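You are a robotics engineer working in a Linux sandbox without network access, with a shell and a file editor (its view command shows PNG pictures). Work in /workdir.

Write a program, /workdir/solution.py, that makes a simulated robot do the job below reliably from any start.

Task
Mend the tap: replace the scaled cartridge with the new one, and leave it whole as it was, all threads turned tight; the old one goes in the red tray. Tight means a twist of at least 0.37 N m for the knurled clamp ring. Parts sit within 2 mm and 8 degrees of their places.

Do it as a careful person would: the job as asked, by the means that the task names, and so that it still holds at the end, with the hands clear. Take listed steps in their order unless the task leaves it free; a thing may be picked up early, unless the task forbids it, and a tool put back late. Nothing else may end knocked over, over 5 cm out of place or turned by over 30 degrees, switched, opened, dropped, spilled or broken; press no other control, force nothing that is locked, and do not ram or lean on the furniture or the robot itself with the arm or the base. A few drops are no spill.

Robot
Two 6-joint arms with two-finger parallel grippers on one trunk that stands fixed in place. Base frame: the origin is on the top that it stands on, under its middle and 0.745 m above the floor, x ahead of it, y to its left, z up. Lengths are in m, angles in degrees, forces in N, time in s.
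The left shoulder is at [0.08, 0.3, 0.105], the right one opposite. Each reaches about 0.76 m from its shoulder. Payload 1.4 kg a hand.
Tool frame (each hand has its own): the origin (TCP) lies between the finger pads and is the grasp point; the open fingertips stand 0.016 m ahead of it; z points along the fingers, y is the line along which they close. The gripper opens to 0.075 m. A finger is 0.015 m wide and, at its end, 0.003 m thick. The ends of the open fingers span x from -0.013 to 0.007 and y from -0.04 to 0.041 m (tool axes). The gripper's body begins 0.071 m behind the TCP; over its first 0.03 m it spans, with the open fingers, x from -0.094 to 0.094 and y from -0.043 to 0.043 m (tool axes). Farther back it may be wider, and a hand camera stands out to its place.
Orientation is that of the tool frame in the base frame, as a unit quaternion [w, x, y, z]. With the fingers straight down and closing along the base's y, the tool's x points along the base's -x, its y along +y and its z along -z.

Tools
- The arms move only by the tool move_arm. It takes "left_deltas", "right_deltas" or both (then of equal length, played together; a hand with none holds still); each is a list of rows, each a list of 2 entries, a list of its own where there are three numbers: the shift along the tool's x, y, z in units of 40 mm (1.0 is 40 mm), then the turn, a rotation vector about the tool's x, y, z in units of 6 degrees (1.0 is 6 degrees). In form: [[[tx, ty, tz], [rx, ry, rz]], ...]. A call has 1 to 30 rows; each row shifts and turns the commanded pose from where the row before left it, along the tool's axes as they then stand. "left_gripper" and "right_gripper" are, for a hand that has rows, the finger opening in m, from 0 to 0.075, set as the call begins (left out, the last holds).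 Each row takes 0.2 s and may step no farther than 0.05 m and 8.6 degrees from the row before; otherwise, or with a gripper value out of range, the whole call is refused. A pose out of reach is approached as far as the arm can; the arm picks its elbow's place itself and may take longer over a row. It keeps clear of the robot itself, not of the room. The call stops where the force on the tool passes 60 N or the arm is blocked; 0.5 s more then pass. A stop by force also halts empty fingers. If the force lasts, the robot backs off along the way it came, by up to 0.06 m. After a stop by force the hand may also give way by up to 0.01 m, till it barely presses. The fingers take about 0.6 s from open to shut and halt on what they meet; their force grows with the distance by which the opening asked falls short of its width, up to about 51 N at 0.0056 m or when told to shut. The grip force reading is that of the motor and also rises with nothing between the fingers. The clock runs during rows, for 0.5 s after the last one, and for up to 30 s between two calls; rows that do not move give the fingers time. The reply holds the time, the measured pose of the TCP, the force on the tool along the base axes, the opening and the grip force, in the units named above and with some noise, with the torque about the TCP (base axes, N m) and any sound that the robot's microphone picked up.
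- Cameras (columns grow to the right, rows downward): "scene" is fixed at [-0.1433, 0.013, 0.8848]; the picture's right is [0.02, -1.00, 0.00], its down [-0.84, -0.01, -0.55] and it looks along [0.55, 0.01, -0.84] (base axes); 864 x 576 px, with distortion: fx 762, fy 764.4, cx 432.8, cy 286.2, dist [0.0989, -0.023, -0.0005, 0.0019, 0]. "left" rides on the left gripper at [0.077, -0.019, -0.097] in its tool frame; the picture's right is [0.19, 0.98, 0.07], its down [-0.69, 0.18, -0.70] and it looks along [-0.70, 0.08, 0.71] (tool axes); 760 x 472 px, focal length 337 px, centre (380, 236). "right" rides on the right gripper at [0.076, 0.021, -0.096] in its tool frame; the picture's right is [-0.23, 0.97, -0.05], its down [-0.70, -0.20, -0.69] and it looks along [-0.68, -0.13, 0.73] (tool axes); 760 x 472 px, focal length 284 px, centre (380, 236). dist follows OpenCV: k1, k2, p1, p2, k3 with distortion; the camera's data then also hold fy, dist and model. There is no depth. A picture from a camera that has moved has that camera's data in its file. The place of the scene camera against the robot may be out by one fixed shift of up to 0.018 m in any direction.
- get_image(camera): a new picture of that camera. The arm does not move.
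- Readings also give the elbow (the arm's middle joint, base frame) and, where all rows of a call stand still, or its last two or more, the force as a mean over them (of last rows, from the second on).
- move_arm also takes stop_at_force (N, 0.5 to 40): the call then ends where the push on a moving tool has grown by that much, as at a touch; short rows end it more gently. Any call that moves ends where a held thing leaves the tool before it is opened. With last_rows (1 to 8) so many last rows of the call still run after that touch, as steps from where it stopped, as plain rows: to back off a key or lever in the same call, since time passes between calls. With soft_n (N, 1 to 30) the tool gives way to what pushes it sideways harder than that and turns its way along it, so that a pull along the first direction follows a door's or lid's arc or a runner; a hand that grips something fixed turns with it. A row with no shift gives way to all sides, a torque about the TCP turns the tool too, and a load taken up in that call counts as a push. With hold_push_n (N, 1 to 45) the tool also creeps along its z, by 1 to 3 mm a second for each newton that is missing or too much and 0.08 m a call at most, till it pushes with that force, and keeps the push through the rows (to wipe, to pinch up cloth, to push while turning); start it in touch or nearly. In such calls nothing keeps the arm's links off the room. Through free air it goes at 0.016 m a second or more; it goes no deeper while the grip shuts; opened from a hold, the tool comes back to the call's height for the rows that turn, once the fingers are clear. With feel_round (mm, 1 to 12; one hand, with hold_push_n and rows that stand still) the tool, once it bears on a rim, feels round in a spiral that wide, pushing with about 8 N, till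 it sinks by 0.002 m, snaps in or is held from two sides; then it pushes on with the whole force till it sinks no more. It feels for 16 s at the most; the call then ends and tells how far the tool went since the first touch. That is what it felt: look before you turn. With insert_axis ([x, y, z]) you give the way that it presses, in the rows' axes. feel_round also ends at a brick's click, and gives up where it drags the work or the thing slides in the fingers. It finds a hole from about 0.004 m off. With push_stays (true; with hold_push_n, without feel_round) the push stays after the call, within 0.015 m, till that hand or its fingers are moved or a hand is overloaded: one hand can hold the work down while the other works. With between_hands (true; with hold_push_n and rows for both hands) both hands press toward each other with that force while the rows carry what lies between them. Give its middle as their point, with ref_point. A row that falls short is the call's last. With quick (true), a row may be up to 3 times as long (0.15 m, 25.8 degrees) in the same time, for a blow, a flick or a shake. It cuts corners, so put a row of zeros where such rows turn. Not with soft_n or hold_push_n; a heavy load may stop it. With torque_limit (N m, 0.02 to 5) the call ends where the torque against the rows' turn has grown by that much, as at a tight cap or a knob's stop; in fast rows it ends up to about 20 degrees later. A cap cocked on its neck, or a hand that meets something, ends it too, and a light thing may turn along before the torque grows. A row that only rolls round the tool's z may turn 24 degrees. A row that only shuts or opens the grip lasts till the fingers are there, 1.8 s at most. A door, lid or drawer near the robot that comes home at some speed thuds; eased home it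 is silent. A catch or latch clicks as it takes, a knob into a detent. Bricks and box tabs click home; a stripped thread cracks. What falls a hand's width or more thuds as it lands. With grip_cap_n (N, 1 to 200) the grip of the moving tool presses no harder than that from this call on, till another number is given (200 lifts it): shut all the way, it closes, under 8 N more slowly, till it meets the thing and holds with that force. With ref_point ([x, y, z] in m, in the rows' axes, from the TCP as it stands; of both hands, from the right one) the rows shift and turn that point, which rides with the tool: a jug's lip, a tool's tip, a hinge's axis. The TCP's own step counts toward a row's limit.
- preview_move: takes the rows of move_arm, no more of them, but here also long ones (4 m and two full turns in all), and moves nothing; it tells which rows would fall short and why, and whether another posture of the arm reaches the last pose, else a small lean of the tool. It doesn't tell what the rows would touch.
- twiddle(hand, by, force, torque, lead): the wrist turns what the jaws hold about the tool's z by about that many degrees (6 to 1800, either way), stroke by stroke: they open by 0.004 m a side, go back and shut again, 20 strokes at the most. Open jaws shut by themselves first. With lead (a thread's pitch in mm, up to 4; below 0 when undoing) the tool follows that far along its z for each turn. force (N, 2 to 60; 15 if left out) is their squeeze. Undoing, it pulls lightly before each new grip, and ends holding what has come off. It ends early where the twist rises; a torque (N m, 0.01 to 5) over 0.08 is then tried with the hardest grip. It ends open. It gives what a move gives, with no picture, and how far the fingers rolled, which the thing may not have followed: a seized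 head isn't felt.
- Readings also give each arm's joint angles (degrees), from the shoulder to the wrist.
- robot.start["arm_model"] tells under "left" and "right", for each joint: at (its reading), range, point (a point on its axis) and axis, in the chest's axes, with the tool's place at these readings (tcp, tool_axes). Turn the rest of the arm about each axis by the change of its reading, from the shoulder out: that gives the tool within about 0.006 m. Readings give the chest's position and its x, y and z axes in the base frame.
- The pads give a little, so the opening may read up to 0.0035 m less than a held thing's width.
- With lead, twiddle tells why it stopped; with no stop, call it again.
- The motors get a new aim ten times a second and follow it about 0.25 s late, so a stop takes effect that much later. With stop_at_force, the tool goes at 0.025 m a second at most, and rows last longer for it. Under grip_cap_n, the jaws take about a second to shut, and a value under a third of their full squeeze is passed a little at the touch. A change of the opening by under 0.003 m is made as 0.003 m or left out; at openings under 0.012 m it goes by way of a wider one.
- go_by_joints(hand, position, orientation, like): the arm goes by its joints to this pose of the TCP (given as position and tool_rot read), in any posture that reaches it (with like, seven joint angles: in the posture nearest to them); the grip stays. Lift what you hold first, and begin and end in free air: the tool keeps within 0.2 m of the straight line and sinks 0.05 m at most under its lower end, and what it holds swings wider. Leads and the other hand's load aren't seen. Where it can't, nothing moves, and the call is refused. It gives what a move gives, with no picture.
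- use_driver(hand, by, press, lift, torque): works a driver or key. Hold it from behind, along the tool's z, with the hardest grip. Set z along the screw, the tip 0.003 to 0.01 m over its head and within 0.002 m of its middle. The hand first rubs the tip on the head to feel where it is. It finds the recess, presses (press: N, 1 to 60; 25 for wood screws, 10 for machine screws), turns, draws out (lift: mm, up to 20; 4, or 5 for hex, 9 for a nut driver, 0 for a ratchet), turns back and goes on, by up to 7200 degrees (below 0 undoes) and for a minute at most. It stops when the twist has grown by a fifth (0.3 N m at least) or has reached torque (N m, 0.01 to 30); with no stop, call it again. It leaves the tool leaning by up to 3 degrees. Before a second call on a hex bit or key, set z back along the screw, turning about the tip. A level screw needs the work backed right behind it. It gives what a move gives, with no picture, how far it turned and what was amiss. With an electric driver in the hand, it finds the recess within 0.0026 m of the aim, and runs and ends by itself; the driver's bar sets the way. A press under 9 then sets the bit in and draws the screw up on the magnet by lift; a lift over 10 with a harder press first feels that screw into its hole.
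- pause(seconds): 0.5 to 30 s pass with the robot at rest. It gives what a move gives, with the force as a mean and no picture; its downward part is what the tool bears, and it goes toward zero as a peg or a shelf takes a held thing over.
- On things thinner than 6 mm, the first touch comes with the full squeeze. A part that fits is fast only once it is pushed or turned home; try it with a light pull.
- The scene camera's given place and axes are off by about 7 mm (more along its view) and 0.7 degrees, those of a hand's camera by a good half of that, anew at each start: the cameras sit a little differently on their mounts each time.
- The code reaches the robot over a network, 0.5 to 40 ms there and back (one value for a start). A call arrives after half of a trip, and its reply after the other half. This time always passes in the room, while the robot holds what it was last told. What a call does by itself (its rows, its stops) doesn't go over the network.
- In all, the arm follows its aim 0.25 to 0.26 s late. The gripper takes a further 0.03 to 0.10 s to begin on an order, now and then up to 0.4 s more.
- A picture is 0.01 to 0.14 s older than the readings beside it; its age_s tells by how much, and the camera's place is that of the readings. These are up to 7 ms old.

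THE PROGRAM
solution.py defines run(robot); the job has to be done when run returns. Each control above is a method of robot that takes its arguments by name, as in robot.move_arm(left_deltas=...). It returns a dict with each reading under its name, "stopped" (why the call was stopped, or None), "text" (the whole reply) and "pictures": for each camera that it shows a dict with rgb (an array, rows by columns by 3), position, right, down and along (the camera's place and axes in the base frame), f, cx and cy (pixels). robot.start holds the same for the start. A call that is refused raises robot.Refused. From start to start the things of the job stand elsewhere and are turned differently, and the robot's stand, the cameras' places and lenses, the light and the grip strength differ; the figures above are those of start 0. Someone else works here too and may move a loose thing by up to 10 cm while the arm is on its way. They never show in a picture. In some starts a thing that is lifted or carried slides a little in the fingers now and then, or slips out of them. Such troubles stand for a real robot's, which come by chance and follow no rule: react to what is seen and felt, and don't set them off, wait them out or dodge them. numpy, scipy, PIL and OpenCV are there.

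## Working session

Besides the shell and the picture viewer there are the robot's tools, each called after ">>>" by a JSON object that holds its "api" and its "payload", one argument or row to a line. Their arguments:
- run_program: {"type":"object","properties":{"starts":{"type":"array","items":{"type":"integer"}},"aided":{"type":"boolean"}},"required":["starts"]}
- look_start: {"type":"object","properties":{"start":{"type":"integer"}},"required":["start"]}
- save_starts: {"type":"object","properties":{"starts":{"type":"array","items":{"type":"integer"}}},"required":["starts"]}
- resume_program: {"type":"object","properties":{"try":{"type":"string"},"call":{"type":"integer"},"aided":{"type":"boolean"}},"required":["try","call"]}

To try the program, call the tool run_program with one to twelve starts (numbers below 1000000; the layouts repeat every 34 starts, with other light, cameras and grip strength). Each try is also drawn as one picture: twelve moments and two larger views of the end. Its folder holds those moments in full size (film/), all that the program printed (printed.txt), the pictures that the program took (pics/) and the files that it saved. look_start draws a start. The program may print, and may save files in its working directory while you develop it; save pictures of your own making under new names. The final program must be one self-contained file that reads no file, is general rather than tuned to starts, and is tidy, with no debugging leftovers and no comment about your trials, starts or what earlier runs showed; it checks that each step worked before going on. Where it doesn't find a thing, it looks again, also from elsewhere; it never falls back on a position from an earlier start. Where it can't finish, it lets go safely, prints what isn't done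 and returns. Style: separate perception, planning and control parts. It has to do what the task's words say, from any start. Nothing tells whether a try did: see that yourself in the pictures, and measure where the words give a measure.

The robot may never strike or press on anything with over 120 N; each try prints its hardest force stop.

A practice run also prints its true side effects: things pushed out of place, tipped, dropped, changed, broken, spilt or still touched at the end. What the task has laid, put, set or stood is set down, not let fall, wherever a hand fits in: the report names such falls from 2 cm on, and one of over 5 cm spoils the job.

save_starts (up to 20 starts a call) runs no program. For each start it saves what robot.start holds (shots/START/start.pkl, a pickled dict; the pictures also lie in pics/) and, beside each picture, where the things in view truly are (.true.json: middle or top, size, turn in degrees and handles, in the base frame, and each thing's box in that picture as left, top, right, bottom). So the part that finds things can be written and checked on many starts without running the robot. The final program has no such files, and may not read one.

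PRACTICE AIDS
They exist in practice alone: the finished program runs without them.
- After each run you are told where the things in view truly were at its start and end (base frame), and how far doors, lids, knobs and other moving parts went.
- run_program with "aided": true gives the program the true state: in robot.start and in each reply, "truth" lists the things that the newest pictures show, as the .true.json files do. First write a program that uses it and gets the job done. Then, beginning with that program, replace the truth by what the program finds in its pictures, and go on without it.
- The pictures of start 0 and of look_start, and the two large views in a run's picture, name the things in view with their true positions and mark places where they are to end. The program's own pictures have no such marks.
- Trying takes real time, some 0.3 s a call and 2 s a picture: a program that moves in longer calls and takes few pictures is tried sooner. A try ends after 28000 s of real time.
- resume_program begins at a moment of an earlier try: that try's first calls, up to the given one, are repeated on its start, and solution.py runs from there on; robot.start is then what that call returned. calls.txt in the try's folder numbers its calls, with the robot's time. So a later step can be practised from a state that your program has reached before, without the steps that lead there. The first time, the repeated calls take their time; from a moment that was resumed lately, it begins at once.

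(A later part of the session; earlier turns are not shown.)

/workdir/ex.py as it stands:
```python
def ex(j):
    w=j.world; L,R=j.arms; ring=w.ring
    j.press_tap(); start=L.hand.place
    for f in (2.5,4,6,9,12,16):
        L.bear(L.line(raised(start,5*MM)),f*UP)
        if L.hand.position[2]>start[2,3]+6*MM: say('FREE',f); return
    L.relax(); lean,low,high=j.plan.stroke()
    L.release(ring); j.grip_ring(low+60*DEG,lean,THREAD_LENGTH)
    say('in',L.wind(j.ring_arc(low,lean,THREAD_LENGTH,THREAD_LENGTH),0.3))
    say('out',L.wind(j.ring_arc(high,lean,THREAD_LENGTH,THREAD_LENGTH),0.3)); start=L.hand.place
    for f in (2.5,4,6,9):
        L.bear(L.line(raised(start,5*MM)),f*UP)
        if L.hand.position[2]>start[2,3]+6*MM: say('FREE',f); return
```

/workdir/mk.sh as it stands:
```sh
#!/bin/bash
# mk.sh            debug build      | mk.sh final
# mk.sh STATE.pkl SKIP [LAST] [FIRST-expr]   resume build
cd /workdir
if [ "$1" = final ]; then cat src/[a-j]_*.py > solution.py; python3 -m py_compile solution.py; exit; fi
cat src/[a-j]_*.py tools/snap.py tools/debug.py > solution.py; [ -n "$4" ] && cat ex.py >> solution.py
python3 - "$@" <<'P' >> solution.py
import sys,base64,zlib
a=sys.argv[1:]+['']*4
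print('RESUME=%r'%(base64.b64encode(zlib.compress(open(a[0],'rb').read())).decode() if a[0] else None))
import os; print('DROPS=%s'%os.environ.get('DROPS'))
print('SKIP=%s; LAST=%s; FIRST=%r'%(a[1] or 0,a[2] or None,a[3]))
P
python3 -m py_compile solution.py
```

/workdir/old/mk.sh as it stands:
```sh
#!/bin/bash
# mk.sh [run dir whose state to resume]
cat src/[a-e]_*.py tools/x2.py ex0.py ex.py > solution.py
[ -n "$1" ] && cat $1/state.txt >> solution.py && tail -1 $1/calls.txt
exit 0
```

```bash
cd /workdir && cat src/j_job.py
```

```text
# ======================================================================================
# Skills, part 1: moving about and looking
# ======================================================================================

MIDDLE = np.array([0.32, 0.1, 0.0])  # of the space that both arms reach


class Missing(Trouble):
    """A thing is not where it was believed to be."""

    def __init__(self, thing):
        super().__init__("the " + thing.name + " is not where it was")
        self.thing = thing


class Looking:
    def __init__(self, robot):
        self.robot, self.world = robot, World(robot.start)
        self.plan, self.tap = Planner(self.world), self.world.tap
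        self.arms = []
        self.arms += [Arm(robot, self.world, hand, self.arms) for hand in self.world.hands]
        self.left, self.right = self.arms
        self.holding_tap, self.holding_joints = False, None

    def travel(self, arm, target, opening=OPEN):
        """Goes to a pose along a clear way; what the hand carries stays in its fingers."""
        opening = None if self.world.held_by(arm.hand) else opening
        arm.move(self.plan.route(arm.hand, target, opening), FAST, opening=opening)

    def rest(self, *arms):
        """Takes arms out of the way."""
        for arm in arms:
            if arm is self.right and self.holding_tap:
                self.holding_tap = False
                arm.relax()
                arm.hand.strain()
                arm.toward(raised(arm.hand.place, 0.015) @ shift(z=-0.05))
            if length(self.plan.rest(arm.hand)[:3, 3] - arm.hand.position) > 0.03:
                self.travel(arm, self.plan.rest(arm.hand))

    def view(self, name):
        return View(self.world, name, self.robot.get_image(camera=name)["pictures"][name])

    def look(self, arm, *needed, also=()):
        """Takes a picture with a hand's camera and follows things in it; the needed ones must be there."""
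        view = self.view(arm.side)
        for thing in needed:
            if view.follow(thing) is False:
                raise Missing(thing)
        for thing in filter(self.world.known, also):
            view.follow(thing)
        return view

    def outlooks(self, near):
        """Pictures of the table, at first around a position, from more and more places."""
        self.rest(self.right, self.left)
        yield self.view("scene")
        for point, arm in itertools.product((near, MIDDLE + [0, 0.2, 0], MIDDLE - [0, 0.2, 0]), self.arms):
            self.rest(self.right, self.left)
            try:
                outlook = self.plan.viewpoint(arm.hand, point * [1, 1, 0], 0.38, (0, 12, 24))
            except Unreachable:
                continue
            self.travel(arm, outlook)
            yield self.view(arm.side)
            yield self.view("scene")

    def close_ups(self, arm, thing):
        """Close pictures of a thing, each from another side."""
        earlier = []
        for _ in range(4):
            self.travel(arm, self.plan.close_up(arm.hand, thing, earlier))
            earlier.append(unit(thing.middle - arm.hand.camera.position))
            yield self.view(arm.side)

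    def inspect(self, thing):
        """Looks closely at a find until two pictures agree on how it lies, and tells whether they did."""
        on_tap, misses, finds = thing.parent is self.tap, 0, []
        arm, other = sorted(self.arms, key=lambda arm: 0 if on_tap else length(thing.middle - arm.chain.foot))
        self.rest(other)
        for view in self.close_ups(arm, thing):
            if not (view.spot_on_tap(thing) if on_tap else view.spot(thing, thing.middle, 0)):
                misses += 1
            elif any(length(thing.middle - middle) < 0.01 and thing.place[:3, 2] @ axis > 0.97 for middle, axis in finds):
                return True
            else:
                finds.append((thing.middle, thing.place[:3, 2]))
            if misses > 1 + bool(finds):
                break
        thing.lose()
        return False

    def seek(self, thing, near, radius):
        """Looks for a thing around a position."""
        if isinstance(thing.model, Part) and length((self.tap.position - near)[:2]) < 0.05:
            thing.attach(self.tap, shift(z=thing.model.seat) @ turn(z=heading(thing.within(self.tap))), doubt(5, 5))
            if self.inspect(thing):
                return
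        dismissed = []
        for count, view in enumerate(self.outlooks(near)):
            if view.spot(thing, near, radius + 0.05 * count, dismissed=dismissed):
                with contextlib.suppress(Unreachable):
                    if self.inspect(thing):
                        return
                dismissed.append(thing.middle)
        thing.parent, thing.pose = None, pose(near)
        raise Trouble("the " + thing.name + " cannot be found")

    def survey(self):
        """Finds the things, and learns how the cameras sit and how far off the arms' readings are."""
        world, confirmed = self.world, set()
        for arm in self.arms:
            self.view(arm.side).check_mount()
        for _ in range(2):
            view = self.view("scene")
            for thing in (self.tap, world.grey_tray, world.red_tray):
                if not world.known(thing):
                    view.spot(thing, MIDDLE, 1.0)
            self.rest(self.right, self.left)
        for thing in (self.tap, world.grey_tray):
            if not world.known(thing):
                self.seek(thing, MIDDLE, 1.0)
        view = self.view("scene")
        view.spot_leaflet()
        view.spot(world.new, world.grey_tray.position, 0.2, upright=True)
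        loose = (world.grey_tray, world.red_tray, world.new)
        for arm in self.arms:
            self.travel(arm, self.plan.viewpoint(arm.hand, self.tap.position + UP * 0.07, 0.32, (12, 24, 36),
                                                 self.plan.on_tap()))
            view = self.look(arm, self.tap, also=[*loose, world.leaflet])
            view.check_mount()
            confirmed |= view.confirmed
            if not world.known(world.leaflet):
                view.spot_leaflet()
        for thing in loose:
            if thing not in confirmed:
                self.seek(thing, MIDDLE, 1.0)

    def find_key(self, part):
        """Finds which way the lug of a standing cartridge points, looking from as many sides as that takes."""
        headings, scores = np.arange(0, 360, 4) * DEG, 0
        for view in self.close_ups(self.left, part):
            if view.follow(part) is False:
                raise Missing(part)
            scores += view.key_scores(part, headings)
            best = headings[np.argmax(scores)]
            part.pose = part.pose @ turn(z=best - heading(part.place))
            part.loosen(doubt(0, (0, 0, 2)))
            if scores.max() - scores[np.abs(wrap(headings - best)) > 25 * DEG].max() > 12:
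                return


# ======================================================================================
# Skills, part 2: picking up and putting down
# ======================================================================================

class Handling(Looking):
    def close_on(self, arm, part, grip):
        """Shuts the fingers, which draw the part to their middle and square it up."""
        arm.fingers(0.0)
        if not arm.holds(part):
            arm.release(part)
            raise Trouble("the fingers did not get hold of the " + part.name) if part.seated else Missing(part)
        held, pads = part.within(arm.hand), part.model.tips + 8 * MM
        if part.makeshift:
            held = nudge(as_six(held @ grip) * [1, 0, 1, 0, 1, 0]) @ inverse(grip)
        else:
            direction, lean = part.model.squared(bearing(-inverse(held)[:3, 0])), np.arctan2(-held[0, 2], -held[2, 2])
            held = pose(apply(held, UP * pads) * [1, 0, 1]) @ inverse(leaning(direction, lean)) @ shift(z=-pads)
        self.world.hold(arm.hand, part, held)

    def grasp(self, arm, part, choose_grip):
        """Closes in on a part, starting anew whenever it turns out to be elsewhere, and takes hold of it."""
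        guide = self.tap if part.seated else part
        for _ in range(6):
            grip, part.makeshift = choose_grip(arm.hand, part)
            self.travel(arm, lookout(part.place @ grip))
            self.look(arm, guide)
            if not arm.is_over(lookout(part.place @ grip), 12 * MM):
                continue
            arm.settle(lookout(part.place @ grip), 4 * MM)
            arm.slide(drawn(part.place @ grip, 16 * MM), opening=part.width + 0.025)
            self.look(arm, guide)
            if arm.is_over(drawn(part.place @ grip, 16 * MM), 6 * MM):
                arm.slide(part.place @ grip)
                arm.settle(part.place @ grip, 1.5 * MM)
                if length((part.place @ grip)[:3, 3] - arm.hand.position) < 5 * MM:
                    return self.close_on(arm, part, grip)
                arm.hand.troubled.append(arm.hand.joints)
            arm.toward(drawn(arm.hand.place, 35 * MM))
        raise Trouble("the fingers cannot get round the " + part.name) if part.seated else Missing(part)

    def pick_up(self, part, arms, choose_grip):
        """Takes a loose part with the first of two arms that can grip it properly, or else anyhow. Gives that arm."""
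        for arm in arms:
            if part.parent is arm.hand:
                return arm
        for arm in (arms[0], *arms):
            if arm is self.right:
                self.rest(self.right, self.left)
            if self.plan.can_pick(arm.hand, part):
                break
            self.rest(self.right)
        else:
            arm = min(arms, key=lambda arm: self.plan.makeshift(arm.hand, part)[0])
            choose_grip = self.plan.grip_anyhow
        self.grasp(arm, part, choose_grip)
        arm.rise(45 * MM if part.makeshift else 25 * MM)
        return arm

    def set_down(self, arm, part, place, tray=None):
        """Puts a held part down at a place on the table or in a tray."""
        world = self.world
        guide = tray or world.grey_tray
        spot = inverse(guide.place) @ place

        def target():
            return world.resting(part, guide.place @ spot) @ inverse(part.pose)

        self.travel(arm, raised(target(), 45 * MM))
        self.look(arm, *[tray] * bool(tray), also=[part] if tray else [guide, part])
        arm.slide(raised(target(), 7 * MM))
        if not arm.touch_down(target()):
            raise Trouble("nothing was felt under the " + part.name)
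        there = part.place if tilt(place) > 60 * DEG else pose(part.position) @ turn(z=heading(part.place))
        world.stand(part, world.resting(part, there), doubt(3, 4) if part.makeshift else doubt((1, 1, 0.5), (0.2, 0.2, 2)),
                    inherited=(1, 1, 0, 0, 0, 1))
        arm.release(part)
        arm.back_off()
        if part.makeshift and not self.inspect(part):
            raise Missing(part)
        self.look(arm, part)

    def park(self, arm, part, taker):
        self.set_down(arm, part, self.plan.parking(arm.hand, part, taker.hand))


# ======================================================================================
# Skills, part 3: work on the tap, which the right hand holds down
# ======================================================================================

class Fitting(Handling):
    HOLD_FORCE, TWIST_HOLD_FORCE, PULL_FORCE = 24.0, 31.0, 38.0
    TIGHT = 0.64  # N m; well above what is asked, since the joints' friction takes a part of it

    def press_tap(self, force=HOLD_FORCE):
        """Presses on the tap's plate, less hard if the robot takes its arm for blocked."""
        for share in (1, 0.85, 0.7):
            with contextlib.suppress(Stopped):
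                self.right.bear([self.holding_joints], -share * force * UP)
                break
        self.world.right.strain()
        self.tap.loosen(doubt((0.7, 0.7, 0), (0, 0, 0.7)))

    def hold_tap(self):
        """The right hand presses the tap's plate to the table, and stays so."""
        arm = self.right
        for _ in range(4):
            if self.holding_tap:
                return self.press_tap()
            spot = inverse(self.tap.place) @ self.plan.hold(arm.hand)
            far, near = raised(spot, 20 * MM) @ shift(z=-70 * MM), raised(spot, 8 * MM) @ shift(z=-8 * MM)
            self.travel(arm, self.tap.place @ far, 0.0)
            self.look(arm, self.tap)
            if arm.is_over(self.tap.place @ far, 15 * MM):
                arm.slide(self.tap.place @ near)
                self.holding_tap = True
                self.look(arm, self.tap)
                if not arm.touch_down(self.tap.place @ spot, 13 * MM):
                    break
                self.holding_joints = arm.hand.joints
        raise Missing(self.tap)

    def look_from_both_sides(self, part):
        self.look(self.left, self.tap, also=[part])
        self.look(self.right, also=[self.tap, part])

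    def rise_of(self, part):
        return part.within(self.tap)[2, 3] - part.model.seat

    def over_seat(self, part, angle, rise, aside=np.eye(4)):
        """The tool's pose with a held part so far above its seat."""
        return self.tap.place @ shift(z=part.model.seat + rise) @ turn(z=angle) @ aside @ inverse(part.pose)

    # ---- parts that slide ----

    def pull_off(self, part):
        """Pulls a held part straight up, a little harder whenever it does not come."""
        arm, start, first, force = self.left, self.world.left.place, self.rise_of(part), 4.0
        while self.rise_of(part) < part.model.travel + 3 * MM:
            if force > self.PULL_FORCE:
                self.let_go_on_tap(part)
                raise Trouble("the " + part.name + " does not come off")
            before = self.rise_of(part)
            arm.bear(arm.line(raised(start, before - first)), force=force * UP)
            force = max(force + 3.0 - 0.3 * (self.rise_of(part) - before) / MM, 4.0)
        arm.toward(raised(start, part.model.lift + 15 * MM - first))
        self.look(arm, self.tap, also=[part])

    def line_up(self, part, angle):
        """Brings a held part over its seat, just short of where it begins to fit."""
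        arm, model = self.left, part.model
        self.travel(arm, self.over_seat(part, angle, model.lift + 14 * MM))
        self.look_from_both_sides(part)
        arm.settle(self.over_seat(part, angle, model.lift + 10 * MM), 4 * MM)
        for _ in range(3):
            arm.slide(self.over_seat(part, angle, model.travel + 4 * MM))
            self.look_from_both_sides(part)
            if length(part.within(self.tap)[:2, 3]) < 2 * MM:
                break
        arm.settle(self.over_seat(part, angle, model.travel + 3 * MM), 0.6 * MM)

    def start_on(self, part, angle):
        """Lowers a part until it has begun to fit. If it lands on the rim, it is tipped and drawn over that."""
        arm, rim, tip = self.left, part.model.travel, (-5 if part is self.world.new else 5) * DEG

        def lower(side, rise, offset, share, down, drag=0.0):
< truncated lines 320-329 >
...look_from_both_sides(part)
            lower(side, -1, 3, 1, 2)
            lower(side, -3, -1, 1, 3, 4)
            if lower(side, -6, 0, 0, 3, 2) or lower(side, -6, 0, 0, 6):
                return
        raise Trouble("the " + part.name + " does not go on")

    def push_home(self, part):
        """Pushes straight down. Whenever the part does not go on, it is pushed harder, and wiggled to find its key."""
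        arm, start, first = self.left, self.world.left.place, self.rise_of(part)
        axis, (firm, hardest), force, stalls = pose(part.position), part.model.push, 4.0, 0
        while force <= hardest and not (stalls > 1 and force > firm and self.rise_of(part) < 1 * MM):
            before = self.rise_of(part)
            target = raised(start, before - np.clip(before, 0, 5 * MM) - first)
            wiggle = (6, -6, 0) if stalls and part.model.period and before > 4 * MM else (0,)
            way = arm.line(*(axis @ turn(z=angle * DEG) @ inverse(axis) @ target for angle in wiggle))
            arm.bear(way, -force * UP, (0.008, 3 * DEG))
            if "snap" in arm.heard:
                return
            stalls = stalls + 1 if self.rise_of(part) > before - 3 * MM else 0
            force += 4.0 if stalls else 0.0

    def snap_home(self, part, grip):
        """Presses on top of a part with the fingertips, which cannot slide off there, until it is heard to snap."""
        arm, (height, width) = self.left, np.array(part.model.crown) * MM
        on_top = drawn(grip, part.model.seat + height - part.model.tips + 4 * MM, -3 * MM)
        arm.slide(self.tap.place @ raised(on_top, 10 * MM), opening=width)
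        self.look(arm, self.tap)
        arm.settle(self.tap.place @ raised(on_top, 5 * MM), 1 * MM)
        for force in (3, 16, 22, 28, 34, 40, 46):
            if "snap" not in arm.heard:
                arm.bear(arm.line(self.tap.place @ on_top), -force * UP, (0.008, 3 * DEG))
        arm.relax()
        arm.back_off()
        self.look_from_both_sides(part)
        if "snap" not in arm.heard:
            raise Trouble("the " + part.name + " does not snap into place")

    def let_go_on_tap(self, part):
        """Opens the fingers round a part that the tap guides, and looks how it sits."""
        self.left.relax()
        there = shift(z=part.model.seat + max(self.rise_of(part), 0)) @ turn(z=heading(part.within(self.tap)))
        part.attach(self.tap, there, doubt((0.7, 0.7, 3), (1, 1, 2.5)))
        self.left.release(part)
        self.left.back_off()
        self.look_from_both_sides(part)

    def confirm_seated(self, part):
        there = part.within(self.tap)
        if (self.rise_of(part) > 2.2 * MM or length(there[:2, 3]) > 2.5 * MM or tilt(there) > 4 * DEG
                or (part.model.period and abs(heading(there)) > 6 * DEG)):
            raise Trouble("the " + part.name + " does not sit in its place")
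        self.world.seat(part)

    # ---- the clamp ring ----

    def ring_grip(self, direction, lean, rise):
        return self.tap.place @ shift(z=RING.seat + rise) @ RING.grip(direction, lean)

    def hand_direction(self, near):
        """The left hand's direction against the tap, within half a turn of a given one."""
        return near + wrap(bearing(-self.world.left.within(self.tap)[:3, 0]) - near)

    def ring_arc(self, last, lean, rise, end_rise):
        first = self.hand_direction(last)
        return self.left.through([self.ring_grip(first + share * (last - first), lean, rise + share * (end_rise - rise))
                                  for share in np.linspace(0, 1, 25)[1:]])

    def reach_ring(self, direction, lean, rise):
        self.travel(self.left, lookout(self.ring_grip(direction, lean, rise)))
        self.look(self.left, self.tap)
        self.left.settle(lookout(self.ring_grip(direction, lean, rise)), 4 * MM)
        self.left.slide(self.ring_grip(direction, lean, rise + 10 * MM))

    def grip_ring(self, direction, lean, rise, force=200):
        """Swings the open hand round the ring and grips it anew."""
        arm, ring = self.left, self.world.ring
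        ring.attach(self.tap, shift(z=RING.seat + rise), doubt((0.2, 0.2, 1), 0.3))
        ring.makeshift = None
        arm.move(self.ring_arc(direction, lean, rise + 3 * MM, rise), FAST)
        self.look(arm, self.tap, also=[ring])
        arm.settle(self.ring_grip(direction, lean, rise), 1.5 * MM)
        arm.fingers(0.0, force)
        if not arm.holds(ring):
            arm.release(ring)
            raise Trouble("the fingers did not get hold of the clamp ring")

    def twist_ring(self, twist):
        """Twists the gripped ring more and more, following it as it gives. Tells whether it stood the full twist."""
        arm, start, axis = self.left, self.world.left.place, pose(self.tap.position)
        angles, felt = [0.0], []
        self.press_tap(self.TWIST_HOLD_FORCE)
        for share in np.minimum(0.4 + 0.2 * np.arange(10), 1):
            target = axis @ turn(z=angles[-1] + np.sign(twist) * 0.3 * DEG) @ inverse(axis) @ start
            arm.bear(arm.line(target), twist=share * twist)
            angles.append(heading(arm.hand.place @ inverse(start)))
            felt.append(arm.twist() / twist)
            stood = len(felt) > 4 and abs(angles[-1] - angles[-2]) < 0.7 * DEG and np.mean(felt[-2:]) > 0.75
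            if stood or abs(angles[-1]) > 30 * DEG or (len(felt) > 4 and np.mean(felt[-3:]) < 0.25):
                break
        arm.relax()
        self.press_tap()
        return stood

    def free_ring(self, direction, lean, rise):
        """Loosens a tight ring with a firm twist. One that is caught at the start of its thread is turned in a little."""
        self.left.release(self.world.ring)
        self.press_tap()
        self.grip_ring(direction, lean, rise)
        if self.rise_of(self.world.ring) > THREAD_LENGTH / 2:
            self.left.wind(self.ring_arc(direction - 50 * DEG, lean, rise, rise), 0.3)
        elif self.twist_ring(self.TIGHT):
            self.twist_ring(1.3 * self.TIGHT)

    def unscrew_ring(self):
        """Turns the ring stroke by stroke, and tries after each whether it lifts."""
        arm, ring = self.left, self.world.ring
        lean, low, high = self.plan.stroke()
        middle, rise = (low + high) / 2, np.clip(self.rise_of(ring), 0, THREAD_LENGTH)
        self.reach_ring(middle, lean, rise)
        for _ in range(int(7 * 2 * np.pi / (high - low))):
            self.grip_ring(low, lean, rise)
            stuck = arm.wind(self.ring_arc(high, lean, rise, min(rise + (high - low) * THREAD_LEAD, THREAD_LENGTH)), 0.3)
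            rise, start = min(rise + (self.hand_direction(middle) - low) * THREAD_LEAD, THREAD_LENGTH), arm.hand.place
            if stuck:
                self.free_ring(middle, lean, rise)
            elif rise > 0.6 * THREAD_LENGTH:
                arm.bear(arm.line(raised(start, 5 * MM)), 2.5 * UP)
                if arm.hand.position[2] > start[2, 3] + 4.5 * MM:
                    self.world.hold(arm.hand, ring, inverse(RING.grip(high, lean)))
                    arm.move(self.ring_arc(middle, lean, rise + 12 * MM, RING.lift + 12 * MM), FAST)
                    return self.look(arm, self.tap, also=[ring])
            arm.release(ring)
        raise Trouble("the clamp ring does not come off")

    def screw_on_ring(self):
        """Runs the ring down with a light grip until it is snug, then tightens it. Tells whether it went home."""
        arm, ring = self.left, self.world.ring
        lean, low, high = self.plan.stroke()
        middle, rise = (low + high) / 2, np.clip(self.rise_of(ring), 0, THREAD_LENGTH)
        self.reach_ring(middle, lean, rise)
        for _ in range(int(6 * 2 * np.pi / (high - low))):
            self.grip_ring(high, lean, rise, 22)
            snug = arm.wind(self.ring_arc(low, lean, rise, max(rise - (high - low) * THREAD_LEAD, 0)), 0.2, -1.5 * UP)
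            rise = max(rise - (high - self.hand_direction(middle)) * THREAD_LEAD, 0)
            arm.release(ring)
            if snug:
                self.press_tap()
                self.grip_ring(middle, lean, rise)
                home = self.rise_of(ring) < THREAD_LENGTH / 2
                stood = self.twist_ring(-self.TIGHT if home else -self.TIGHT / 2)
                arm.release(ring)
                if stood:
                    arm.back_off()
                    self.look_from_both_sides(ring)
                    return home
        return False


# ======================================================================================
# The job: each step goes on from whatever state it finds, so that it can be tried again
# ======================================================================================

class Job(Fitting):
    TRIES = 8

    def is_on_thread(self, part):
        return (part is self.world.ring and part.parent is self.tap and tilt(part.place) < Planner.UPRIGHT
                and self.rise_of(part) < THREAD_LENGTH + 3 * MM)

    def take_off(self, part):
        if part.parent is not self.tap:
            return
        self.hold_tap()
        if self.is_on_thread(part):
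            return self.unscrew_ring()
        upright = tilt(part.place) < Planner.UPRIGHT
        self.grasp(self.left, part, self.plan.grip_to_remove if upright else self.plan.grip_anyhow)
        self.pull_off(part)

    def put_aside(self, part):
        self.take_off(part)
        if part.parent is self.world.left:
            self.park(self.left, part, self.left)

    def discard(self, part):
        """Stands a part in the red tray; if the left hand cannot reach that, it leaves the part for the right one."""
        world, tray = self.world, self.world.red_tray
        self.take_off(part)
        for _ in range(4):
            if part.parent is world.table and world.inside(tray, part.position) > 0.018:
                return
            arm = self.pick_up(part, (self.right, self.left), self.plan.grip_to_remove)
            self.rest(*(other for other in self.arms if other is not arm))
            place = self.plan.tray_spot(arm.hand, part, self.holding_joints)
            if place is None:
                self.park(arm, part, self.right)
            else:
                self.set_down(arm, part, place, tray)
        raise Trouble("the " + part.name + " is not in the red tray")

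    def fetch(self, part):
        """Gets a part into the left hand so that it can go on the tap, and tells how it is to be turned there."""
        def choose_grip(hand, _):
            if part is self.world.new and hand is self.world.left:
                self.find_key(part)
            return self.plan.grip_to_fit(hand, part)

        for _ in range(7):
            arm = self.pick_up(part, self.arms, choose_grip)
            angle = self.plan.fitting_turn(part)
            if angle is not None:
                return angle
            self.park(arm, part, self.left)
        raise Trouble("the " + part.name + " cannot be held so that it fits")

    def put_on(self, part):
        """Slides a part on to the tap. If it is there already, it went on amiss and first comes off again."""
        if part.parent is self.tap:
            self.put_aside(part)
        angle = self.fetch(part)
        self.hold_tap()
        self.line_up(part, angle)
        grip, self.left.heard = turn(z=angle) @ inverse(part.pose), ""
        self.start_on(part, angle)
        self.push_home(part)
        self.let_go_on_tap(part)
        if part.model.crown and "snap" not in self.left.heard and self.rise_of(part) < 5 * MM:
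            self.snap_home(part, grip)

    def push_on(self, part):
        self.put_on(part)
        self.confirm_seated(part)

    def screw_on(self, ring):
        if not self.is_on_thread(ring):
            self.put_on(ring)
        self.hold_tap()
        if not (self.is_on_thread(ring) and self.screw_on_ring()):
            self.put_aside(ring)
            raise Trouble("the clamp ring does not run down its thread")
        self.confirm_seated(ring)

    def steps(self):
        world = self.world
        return [("find the tap, the trays and the new cartridge", self.survey),
                ("take off the lever", self.put_aside, world.lever),
                ("take off the dome", self.put_aside, world.dome),
                ("unscrew the clamp ring", self.put_aside, world.ring),
                ("move the old cartridge to the red tray", self.discard, world.old),
                ("fit the new cartridge", self.push_on, world.new),
                ("screw the clamp ring tight", self.screw_on, world.ring),
                ("put on the dome", self.push_on, world.dome),
                ("put on the lever", self.push_on, world.lever)]

    def get_clear(self):
        """Takes the working hands up and away from whatever they were at."""
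        for arm in self.arms:
            part = self.world.held_by(arm.hand)
            if part and length(part.within(self.tap)[:2, 3]) < 0.015 and self.rise_of(part) < part.model.lift:
                self.hold_tap()
                self.pull_off(part)
            elif not (arm is self.right and self.holding_tap) and self.plan.is_hemmed_in(arm.hand):
                if not part and arm.is_gripping():
                    arm.fingers(arm.hand.opening + 0.02)
                arm.rise(35 * MM)

    def recover(self, trouble):
        thing = getattr(trouble, "thing", None)
        if not thing:
            self.world.left.troubled.append(self.world.left.joints)
        self.get_clear()
        if thing:
            self.rest(self.right, self.left)
            self.seek(thing, thing.position, 0.25)

    def attempt(self, action, *arguments):
        """Does a step. After a mishap, things are put in order and the step is tried again."""
        pending = []
        for _ in range(self.TRIES):
            try:
                while pending:
                    self.recover(pending[-1])
                    pending.pop()
                return action(*arguments)
            except Trouble as trouble:
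                print("Trouble:", trouble)
                pending.append(trouble)
        raise pending[-1]

    def withdraw(self):
        """Puts down what the hands still hold, and takes them away."""
        for arm in self.arms:
            part = self.world.held_by(arm.hand)
            if part:
                with contextlib.suppress(Trouble, self.robot.Refused):
                    self.get_clear()
                    self.park(arm, part, arm)
        for arm in self.arms:
            with contextlib.suppress(Trouble, self.robot.Refused):
                self.rest(arm)


def run(robot):
    job = Job(robot)
    steps = job.steps()
    try:
        while steps:
            job.attempt(*steps[0][1:])
            steps.pop(0)
        print("The tap is mended.")
    except (Trouble, robot.Refused) as trouble:
        print("Stopped:", trouble)
        print("Not done:", "; ".join(step[0] for step in steps))
    job.withdraw()
```

```bash
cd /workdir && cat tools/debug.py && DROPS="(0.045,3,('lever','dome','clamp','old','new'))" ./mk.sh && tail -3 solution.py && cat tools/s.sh
```

```text
import pickle, time, traceback, base64, zlib, functools
class D:
    drops=0; calls=0; clock=0; depth=0; out=None; truth=None; job=None; looks=None; cpu=0; fits=[]
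def say(*a):
    D.out.write('%4d %5.0f '%(D.calls,D.clock)+'  '*D.depth+' '.join(str(x) for x in a)+'\n'); D.out.flush()
class Proxy:
    def __init__(s,robot,start): s.r=robot; s.Refused=robot.Refused; s.start=start
    def __getattr__(s,name):
        def call(**k):
            h=D.job and D.job.world.held_by(D.job.world.left)
            if DROPS and h and 'left_deltas' in k and 'left_gripper' not in k and D.drops<DROPS[1] and h.name.split()[0] in DROPS[2]:
                by=[f.name for f in traceback.extract_stack()]
                if not {'push_home','let_go_on_tap','touch_down','release','start_on'}&set(by) and not ('pull_off' in by and D.job.rise_of(h)<0.004) and D.rng.random()<DROPS[0]*(1+len(k['left_deltas'])/4):
                    D.drops+=1; n=D.rng.integers(1,len(k['left_deltas'])+1); still=[[[0,0,0],[0,0,0]]]
                    call0(left_deltas=k['left_deltas'][:n]); say('!! TEST DROP',h.name,[b for b in by if hasattr(Job,b)][-2:])
                    call0(left_deltas=still*2,left_gripper=0.075); r=call0(left_deltas=still,left_gripper=0.0)
                    return dict(r,stopped='test drop')
            return call0(**k)
        def call0(**k):
            D.calls+=1
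            try: r=getattr(s.r,name)(**k)
            except s.r.Refused as e:
                say('!! REFUSED',name,str(e)[:200]); raise
            D.clock=r.get('clock',D.clock)
            if r.get('truth'): D.truth=r['truth']
            if name=='get_image':
                c=k['camera']; p=dict(r['pictures'][c]); p['png']=cv2.imencode('.png',np.asarray(p.pop('rgb'),np.uint8))[1]
                pickle.dump(dict(call=D.calls,cam=c,pic=p,state=snapshot(D.job.world),truth=r.get('truth')),D.looks); D.looks.flush()
            else:
                side=k.get('hand') or ('left' if 'left_deltas' in k else 'right')
                odd=[l for l in r['text'].split('\n') if l.strip() and not l.startswith(('clock','left','right','chest'))]
                say('.',name[:4],side[0],len(k.get(side+'_deltas',[])),{a:b for a,b in k.items() if a not in ('hand','position','orientation','like') and 'deltas' not in a} or '',
                    f1(np.array(r[side+'_position'])*1000),'w%.1f'%(r[side+'_gripper_width']*1000),'g%.0f'%r[side+'_finger_force'],'F',f1(r[side+'_wrist_force'],0),'Tz%.2f'%r[side+'_wrist_torque'][2],
                    ('!! '+str(r['stopped'])) if r['stopped'] else '',('## '+' | '.join(odd)[:250]) if odd else '')
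            return r
        return call
def nm(a):
    return getattr(a,'name',None) or getattr(a,'side',None) or getattr(a,'__name__',None) or ('%.4g'%a if isinstance(a,(int,float)) else a if isinstance(a,str) else '_')
def dump():
    j=D.job
    pickle.dump(dict(world=snapshot(j.world),start=D.start,arms=[{k:v for k,v in vars(a).items() if isinstance(v,(np.ndarray,float,int,bool))} for a in j.arms],
       job={k:v for k,v in vars(j).items() if isinstance(v,(str,float,int,bool,type(None),np.ndarray,set))},calls=D.calls),open('state_%d.pkl'%D.calls,'wb'))
def traced(cls,name):
    f=getattr(cls,name)
    @functools.wraps(f)
    def g(self,*a,**k):
        if name in ('attempt','screw_on_ring','line_up','start_on','twist_ring','fetch','recover'): dump()
        say('>'+name,*[nm(x) for x in a]); D.depth+=1
        try: return f(self,*a,**k)
        except Trouble as e:
            if not getattr(e,'said',0): say('!! TROUBLE',type(e).__name__,e); e.said=1
            raise
        finally: D.depth-=1
    setattr(cls,name,g)
for c_ in Job.__mro__[:-1]:
    for n_,f_ in list(vars(c_).items()):
        if callable(f_) and not n_.startswith('_') and n_ not in ('view','look','rise_of','over_seat','ring_grip','ring_arc','steps','travel','look_from_both_sides','hand_direction','press_tap','outlooks','close_ups'): traced(c_,n_)
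_best_fit=best_fit
def best_fit(*a,**k):
    f=_best_fit(*a,**k); D.fits=D.fits[-3:]+[f]; return f
_follow=View.follow
def follow(self,thing,*a,**k):
    w=self.world; D.fits=[]; cam=[n for n,c in w.cameras.items() if c is self.camera][0]; before=thing.within(self.camera)
    r=_follow(self,thing,*a,**k); extra=''
    if thing.parent in w.hands: extra+=' held'+six(thing.pose@turn(z=bearing(-inverse(thing.pose)[:3,0]))@turn(y=np.pi))
    if thing is not w.tap and w.known(w.tap) and length(thing.within(w.tap)[:2,3])<0.02:
        extra+=' ontap'+six(shift(z=-thing.model.seat)@thing.within(w.tap)@turn(z=0 if thing.model.period else -heading(thing.within(w.tap))))
        A,B=true_place(D.truth,'tap'),true_place(D.truth,thing.name)
        if A is not None and B is not None: extra+=' TRUE'+six(shift(z=-thing.model.seat)@inverse(A)@B,0)
    else:
        B=true_place(D.truth,thing.name)
        if B is not None and thing.parent not in w.hands: extra+=' err'+f1(np.r_[(thing.position-B[:3,3])*1000,wrap(heading(thing.place)-heading(B),thing.model.period or 1e-9)/DEG],0)
    say('see',cam[0],thing.name,r,'/'.join('%.2f'%f.support for f in D.fits),'n%d'%(D.fits[0].count if D.fits else 0),'d'+six(inverse(before)@thing.within(self.camera)),extra); return r
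View.follow=follow
_search=View.search
def search(self,thing,*a,**k):
    r=_search(self,thing,*a,**k); say('search',[n for n,c in self.world.cameras.items() if c is self.camera][0],thing.name,'%.2f'%r[0],six(r[1],0) if r[1] is not None else ''); return r
View.search=search
_key=View.key_scores
def key_scores(self,part,h):
    s=_key(self,part,h); b=h[np.argmax(s)]; B=true_place(D.truth,part.name)
    say('key %.0f'%(b/DEG),'%.1f'%s.max(),'next %.1f'%s[np.abs(wrap(h-b))>25*DEG].max(),'true %.0f'%(heading(B)/DEG%360) if B is not None else ''); return s
View.key_scores=key_scores
_bear=Arm.bear
def bear(self,way,*a,**k):
    try: return _bear(self,way,*a,**k)
    finally:
        w=self.world; h=w.held_by(self.hand)
        say('  bear',f1(k['force'],0) if 'force' in k else '','miss',six(pose(matrix=self.hand.place[:3,:3])@inverse(self.chain.forward(way[-1]))@self.chain.forward(self.hand.joints)@pose(matrix=self.hand.place[:3,:3].T)),
            ('ontap'+six(shift(z=-h.model.seat)@h.within(w.tap)@turn(z=0 if h.model.period else -heading(h.within(w.tap))))) if h and length(h.within(w.tap)[:2,3])<0.02 else '')
Arm.bear=bear
_send=Arm.send
def send(self,aims,*a,**k):
    rec=dict(side=self.side,aim0=self.aim.copy(),q0=self.hand.joints.copy(),aims=np.array(aims),by=[f.name for f in traceback.extract_stack()[-9:-1] if f.name!='g'],held=nm(self.world.held_by(self.hand) or ''),sag=self.sag.copy())
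    try: return _send(self,aims,*a,**k)
    finally: pickle.dump(dict(rec,q=self.hand.joints.copy(),call=D.calls,F=self.reply[self.side+'_wrist_force'],T=self.reply[self.side+'_wrist_torque']),D.moves); D.moves.flush()
Arm.send=send
_init=Job.__init__
def init(self,robot):
    _init(self,robot); D.job=self
    if RESUME:
        restore(self.world,RESUME['world']); vars(self).update(RESUME['job'])
        for a,d in zip(self.arms,RESUME['arms']): vars(a).update(d); a.take(robot.r.start)
Job.__init__=init
_steps=Job.steps
def steps(self):
    s=_steps(self)
    return (eval(FIRST,globals(),dict(j=self,w=self.world)) if FIRST else [])+s[SKIP:LAST]
Job.steps=steps
_run=run
def run(robot):
    global RESUME
    RESUME=pickle.loads(zlib.decompress(base64.b64decode(RESUME))) if isinstance(RESUME,str) else RESUME
    D.out=open('say.txt','w'); D.looks=open('looks.pkl','wb'); D.moves=open('moves.pkl','wb'); D.calls=RESUME['calls'] if RESUME else 0; D.truth=robot.start.get('truth')
    D.rng=np.random.default_rng(int(abs(sum(robot.start['pictures']['scene']['position']))*1e6)+D.calls if robot.start.get('pictures',{}).get('scene') else D.calls)
    start=RESUME['start'] if RESUME else robot.start
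    D.start=dict(start,pictures={c:dict(p,rgb=np.zeros((4,4,3),np.uint8)) for c,p in start['pictures'].items()})
    pickle.dump(start,D.looks); t0=time.process_time()
    try: _run(Proxy(robot,start))
    except Exception: say('!! CRASH',traceback.format_exc()); print(traceback.format_exc()[-500:])
    dump(); say('END cpu %.0f'%(time.process_time()-t0))
RESUME=None
DROPS=(0.045,3,('lever','dome','clamp','old','new'))
SKIP=0; LAST=None; FIRST=''
#!/bin/bash
# s.sh RUN FROM TO [grep]
awk -v a=${2:-0} -v b=${3:-99999} '$1>=a && $1<=b' /workdir/runs/$1/say.txt | grep -E -- "${4:-.}" | sed -E "s/ +/ /g; s/\{'grip_cap_n': 200, /{/; s/'(left|right)_gripper': ([0-9.]{1,5})[0-9]*/\2/; s/^ ?([0-9]+) [0-9]+ /\1 /; s/-0\.0 /0 /g; s/ 0\.0 / 0 /g; s/\. move //; s/ True / /" | cut -c1-${W:-170}
```

```bash
cd /workdir && cat src/g_eyes.py
```

```text
# ======================================================================================
# Perception, part 3: following and finding things in one picture
# ======================================================================================

class View:
    """One picture, read with the help of what is believed, and adding to it."""
    ENOUGH_POINTS, PLENTY_OF_POINTS, SURE = 40, 80, 0.29

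    def __init__(self, world, name, data):
        self.world, self.camera, self.picture, self.confirmed = world, world.cameras[name], Picture(data), set()
        hand = self.camera.parent
        if hand:
            hand.note(self.picture.given @ inverse(hand.given_mount), hand.joints)

    def shape(self, thing):
        """The solids of a thing and of its seated parts, with their poses in its frame."""
        return [(solid, member.within(thing)) for member in self.world.members(thing) for solid in member.model.solids]

    def others(self, thing):
        """The solids of everything else that is known, with their poses in the camera frame."""
        from_base, members = inverse(self.camera.place), self.world.members(thing)
        solids = [(solid, from_base @ other.place) for other in self.world.things
                  if other not in members and self.world.known(other) for solid in other.model.bulk]
        for hand in self.world.hands:
            solids += [(solid, from_base @ hand.place) for solid in hand_solids(hand.opening)]
            balls = list(zip(*hand.balls()))
            balls = balls[:len(hand.bulk.trunk)] if hand.camera is self.camera else balls
            solids += [(Ball(middle, radius), from_base) for middle, radius in balls if radius > 10 * MM]
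        return solids

    def screens(self, thing, T, spare=0.05):
        """The solids that may hide a thing which is at T in the camera frame."""
        def cone(solid, place):
            middle = apply(place @ solid.frame, solid.centre)
            return unit(middle), np.arcsin(min(solid.radius / length(middle), 1))

        rays, widths = map(np.array, zip(*(cone(solid, T @ own) for solid, own in self.shape(thing))))
        return [screen for screen, (ray, width) in ((screen, cone(*screen)) for screen in self.others(thing))
                if (np.arccos(np.clip(rays @ ray, -1, 1)) < widths + width + spare).any()]

    def scene(self, thing, T):
        shape, screens = self.shape(thing), self.screens(thing, T)
        return Scene(self.picture, lambda numbers: [(solid, T @ nudge(numbers) @ own) for solid, own in shape], screens)

    def prior(self, thing, seen):
        """The doubt about where a thing is seen, with what the model and the lens may be off by."""
        distance, roughness = length(seen.pose[:3, 3]) / MM, thing.model.roughness
        along_ray = swing(UP, inverse(seen.pose)[:3, 3])
        return self.world.filter.spread(seen) + doubt(np.array([0.0007, 0.0007, 0.004]) * distance * roughness,
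                                                      (0.15 + 0.1 * distance / (thing.model.size / MM + 30)) * roughness,
                                                      along_ray)

    def check_mount(self):
        """Finds how a hand's camera sits, from the fingers in its picture."""
        seen = self.camera.parent.seen_from(self.camera)
        solids, prior = hand_solids(self.camera.parent.opening, 1.0), self.world.filter.spread(seen) + doubt(0.15, 0.1)
        fit = best_fit(Scene(self.picture, lambda numbers: [(s, seen.pose @ nudge(numbers)) for s in solids]), prior)
        if fit.support > 0.25:
            self.world.filter.update(seen, prior, fit.numbers, fit.covariance)

    def upset(self, thing):
        """How a thing may have been moved unseen: by a slide in the fingers, or by a push on the table."""
        if thing.parent in self.world.hands:
            return doubt((3, 0.3, 4), (1, 7, 1.5), inverse(thing.pose))
        if thing.parent is self.world.tap:
            return doubt((1, 1, 4), 3)
        return doubt((9, 9, 2), (1, 1, 7), pose(matrix=thing.place[:3, :3].T))

    def follow(self, thing, needed=0.28):
        """Refines a thing's pose. Tells whether it is there, or None if too little of it would show."""
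        seen = thing.seen_from(self.camera)
        scene, prior, upset = self.scene(thing, seen.pose), self.prior(thing, seen), self.upset(thing)
        shown = len(scene.outline(np.zeros(6)).index)
        if shown < self.ENOUGH_POINTS:
            return None
        fit, moved = best_fit(scene, prior, 2), best_fit(scene, prior + upset)
        was_moved = moved.merit > 1.15 * fit.merit + 4 and moved.support > 1.1 * fit.support
        if shown < self.PLENTY_OF_POINTS and (was_moved or fit.support < needed):
            return None
        if was_moved:
            fit, prior = moved, prior + upset
        if fit.support < needed:
            return False
        if was_moved:
            thing.loosen(upset)
        self.world.filter.update(seen, prior, fit.numbers, fit.covariance)
        self.confirmed.add(thing)
        return True

    def unexplained(self, thing):
        """The same view, without the arms and without the edges of the known things other than this one."""
        for other in self.world.things:
            if other.parent is self.world.table and other is not thing and other not in self.confirmed:
                self.follow(other)
        from_base, view = inverse(self.camera.place), copy.copy(self)
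        balls = [(apply(T, solid.centre), solid.radius + 6 * MM) for solid, T in self.others(thing)
                 if isinstance(solid, Ball)]
        for other in filter(self.world.known, self.world.things):
            if other not in self.world.members(thing):
                outline = Outline(self.picture, [(solid, from_base @ other.place) for solid in other.model.solids])
                balls += [(point, min(1 + other.model.roughness, 5.5) * MM) for point in outline.points]
        view.picture = self.picture.without(*map(np.array, zip(*balls)))
        return view

    def hints(self, thing, clue, near, radius, dismissed, count=4):
        """Positions on the table where the picture has a patch like the clue that no known thing explains."""
        (colour, size, middle), cell = clue, 4 * MM
        x, y = np.meshgrid(np.arange(0.0, 0.72, cell), np.arange(-0.5, 0.76, cell), indexing="ij")
        grid = np.dstack([x, y, 0 * x + self.world.table.position[2]])
        distance = length((grid - near)[..., :2])
        if isinstance(thing.model, Part):
            grid[..., 2] = self.world.floor(grid)
        points = apply(inverse(self.camera.place), grid + UP * middle[2])
        pixels = self.picture.project(points)
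        shown = self.picture.shows(pixels) & (points[..., 2] > 0.03) & (distance < radius + size + 0.1)
        if isinstance(thing.model, Part):
            height = self.camera.position[2] - grid[shown][:, 2:] - 2 * MM
            shown[shown] = ~hidden(points[shown] * height / (height - middle[2] + 2 * MM), self.others(thing))
            shown = ndimage.binary_erosion(shown)
        if colour:
            value = tint(self.picture.sample(pixels), colour)
        else:
            value = length(self.picture.sample(pixels, self.picture.field(None, 1.5)))

        def blurred(image, radius):
            return cv2.GaussianBlur((image * shown).astype(np.float32), (0, 0), radius / cell)

        around = blurred(value, size + 0.04) / (blurred(1.0, size + 0.04) + 1e-3)
        contrast = blurred(value - around, 0.55 * size) / np.sqrt(blurred(1.0, 0.55 * size) + 0.05)
        peaks = (contrast == ndimage.maximum_filter(contrast, int(1.5 * size / cell) + 3)) & (contrast > 0.015)
        peaks &= np.all([distance < radius, *(length((grid - spot)[..., :2]) > 1.2 * size for spot in dismissed),
                         *(FOOTPLATE.distance(grid - hand.chain.foot) > 0.5 * size for hand in self.world.hands)], 0)
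        return list(grid[peaks][np.argsort(-(contrast * np.exp(-2 * (distance / radius) ** 2))[peaks])[:count]])

    def scan(self, thing, clue, hint, attitudes):
        """For each attitude, the pose around a hint at which the thing's outline lies best on edges, with its score."""
        (_, size, middle), from_base, eye = clue, inverse(self.camera.place), self.camera.position
        ray, span = hint + UP * middle[2] - eye, 0.7 * size + 8 * MM
        pixel = length(ray) / self.picture.focal[0]
        steps = np.linspace(-span, span, int(np.clip(span / pixel / 1.4, 7, 25)))
        blur = max(2.0, round((steps[1] - steps[0]) / pixel * 0.7))
        moves = np.array([(x, y, 0) for x in steps for y in steps])
        shape, screens, found = self.shape(thing), self.screens(thing, from_base @ pose(hint)), []
        for attitude in attitudes:
            place = attitude @ pose(-middle)
            place = pose(eye + ray * (hint[2] - thing.model.lowest(place) - eye[2]) / ray[2]) @ place
            outline = Outline(self.picture, [(solid, from_base @ place @ own) for solid, own in shape], screens)
            chosen = np.arange(len(outline.index))[::len(outline.index) // 130 + 1]
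            if len(outline.index) >= self.ENOUGH_POINTS:
                points = outline.points[chosen] + (moves @ from_base[:3, :3].T)[:, None]
                scores = outline.all_round(outline.rough_scores(self.picture.project(points), chosen, blur) * blur, chosen)
                found.append((scores.max() * len(chosen) / (len(chosen) + 20), pose(moves[scores.argmax()]) @ place))
        return sorted(found, key=lambda item: -item[0])

    def judge(self, thing, guess):
        """Fits a thing around a guess. Gives how sure that find is, its pose, and how many edges it explains."""
        standing = tilt(guess) < DEG
        self.world.stand(thing, guess, doubt((4, 4, 1.5), (0.3, 0.3, 6)) if standing else doubt(6, 10))
        seen = thing.seen_from(self.camera)
        near_ray = doubt((4, 4, 40), 20, swing(UP, inverse(seen.pose)[:3, 3]))
        scene = self.scene(thing, seen.pose)
        fit = best_fit(scene, inverse(inverse(self.prior(thing, seen)) + inverse(near_ray)), 2)
        whole = sum(len(rows) for rows in edge_rows(scene.solids(fit.numbers))) * 0.25
        sureness = fit.all_round * min(1, fit.count / whole) ** 0.5
        if standing:
            return sureness, guess @ turn(z=fit.numbers[5]), fit.merit
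        return 0.93 * sureness, guess @ nudge(fit.numbers), fit.merit

    def search(self, thing, near, radius, dismissed=(), upright=False):
        """Looks for a thing around a position, or with no radius right there. Gives the surest find."""
        model, world, before, loose = thing.model, self.world, thing.place, isinstance(thing.model, Part)
        if radius > 2 * model.size:
            leads = [(clue, hint) for clue in model.clues for hint in self.hints(thing, clue, near, radius, dismissed)]
        else:
            steps, floor = {-0.6 * radius, 0, 0.6 * radius}, world.floor(near) if loose else world.table.position[2]
            leads = [(model.clues[0], np.r_[near[:2] + (x, y), floor]) for x in steps for y in steps]
        finds = [(0.0, before, 0.0)]
        for level, each, most in ((True, 2, 7), (False, 6, 10))[:2 - upright]:
            attitudes = [attitude for attitude in model.attitudes() if (tilt(attitude) < DEG) == level]
            guesses = [guess for lead in leads for guess in self.scan(thing, *lead, attitudes)[:each]]
            finds += [self.judge(thing, guess) for _, guess in sorted(guesses, key=lambda item: -item[0])[:most]]
        thing.parent, thing.pose = None, before
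        enough = np.inf if loose else max(self.SURE, 0.72 * max(find[0] for find in finds))
        return max(finds, key=lambda find: (min(find[0], enough), find[2]))[:2]

    def spot(self, thing, near, radius, **options):
        """Searches for a thing, notes where it is, and tells whether it was found."""
        world = self.world
        sureness, place = self.unexplained(thing).search(thing, near, radius, **options)
        if sureness < self.SURE:
            return False
        world.stand(thing, place, doubt(8, 6) if tilt(place) > DEG else doubt((20, 20, 0.7), (0.2, 0.2, 6)))
        if not self.follow(thing):
            thing.lose()
        return world.known(thing)

    def spot_leaflet(self):
        """The leaflet, which the arms have to keep clear of, stands behind the tap and the spares."""
        leaflet, fronts = self.world.leaflet, np.array([self.world.tap.position, self.world.grey_tray.position])
        if self.spot(leaflet, fronts.mean(0) + [0.23, 0, 0], 0.22):
            if apply(inverse(leaflet.place), fronts)[:, 1].max() > -0.11:
                leaflet.lose()

    def spot_on_tap(self, part):
        """Tells whether a lost part hangs on the tap, and if so notes how."""
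        tap, before, view, finds = self.world.tap, part.place, self.unexplained(part), []
        for perch, slack in part.model.perches(heading(part.within(tap))):
            part.attach(tap, perch, doubt((slack, slack, 3), 1 + 2 * slack, pose(part.model.middle)))
            seen = part.seen_from(self.camera)
            fit = best_fit(view.scene(part, seen.pose), self.prior(part, seen), 2)
            finds.append((fit.all_round * fit.count / (fit.count + 15), part.pose @ nudge(fit.numbers)))
        sureness, there = max(finds, key=lambda find: find[0])
        part.attach(tap, there, doubt(2, 3))
        if sureness < self.SURE or not self.follow(part):
            part.parent, part.pose = None, before
        return self.world.known(part)

    def key_scores(self, part, headings):
        """How well the picture bears out each heading of a standing cartridge, by its stem and its lug."""
        T = part.within(self.camera)
        body, *marks = part.model.solids
        screens, scores = self.screens(part, T) + [(body, T)], []
        for angle in headings - heading(part.place):
            outline = Outline(self.picture, [(solid, T @ turn(z=angle)) for solid in marks], screens)
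            if not len(outline.index):
                return np.zeros(len(headings))
            outline.search(3)
            agreement = np.minimum((outline.score * np.exp(-0.5 * (outline.found / 1.3) ** 2)).max(1), 1)
            scores.append(np.sum(agreement - 0.25))
        return np.array(scores)
```

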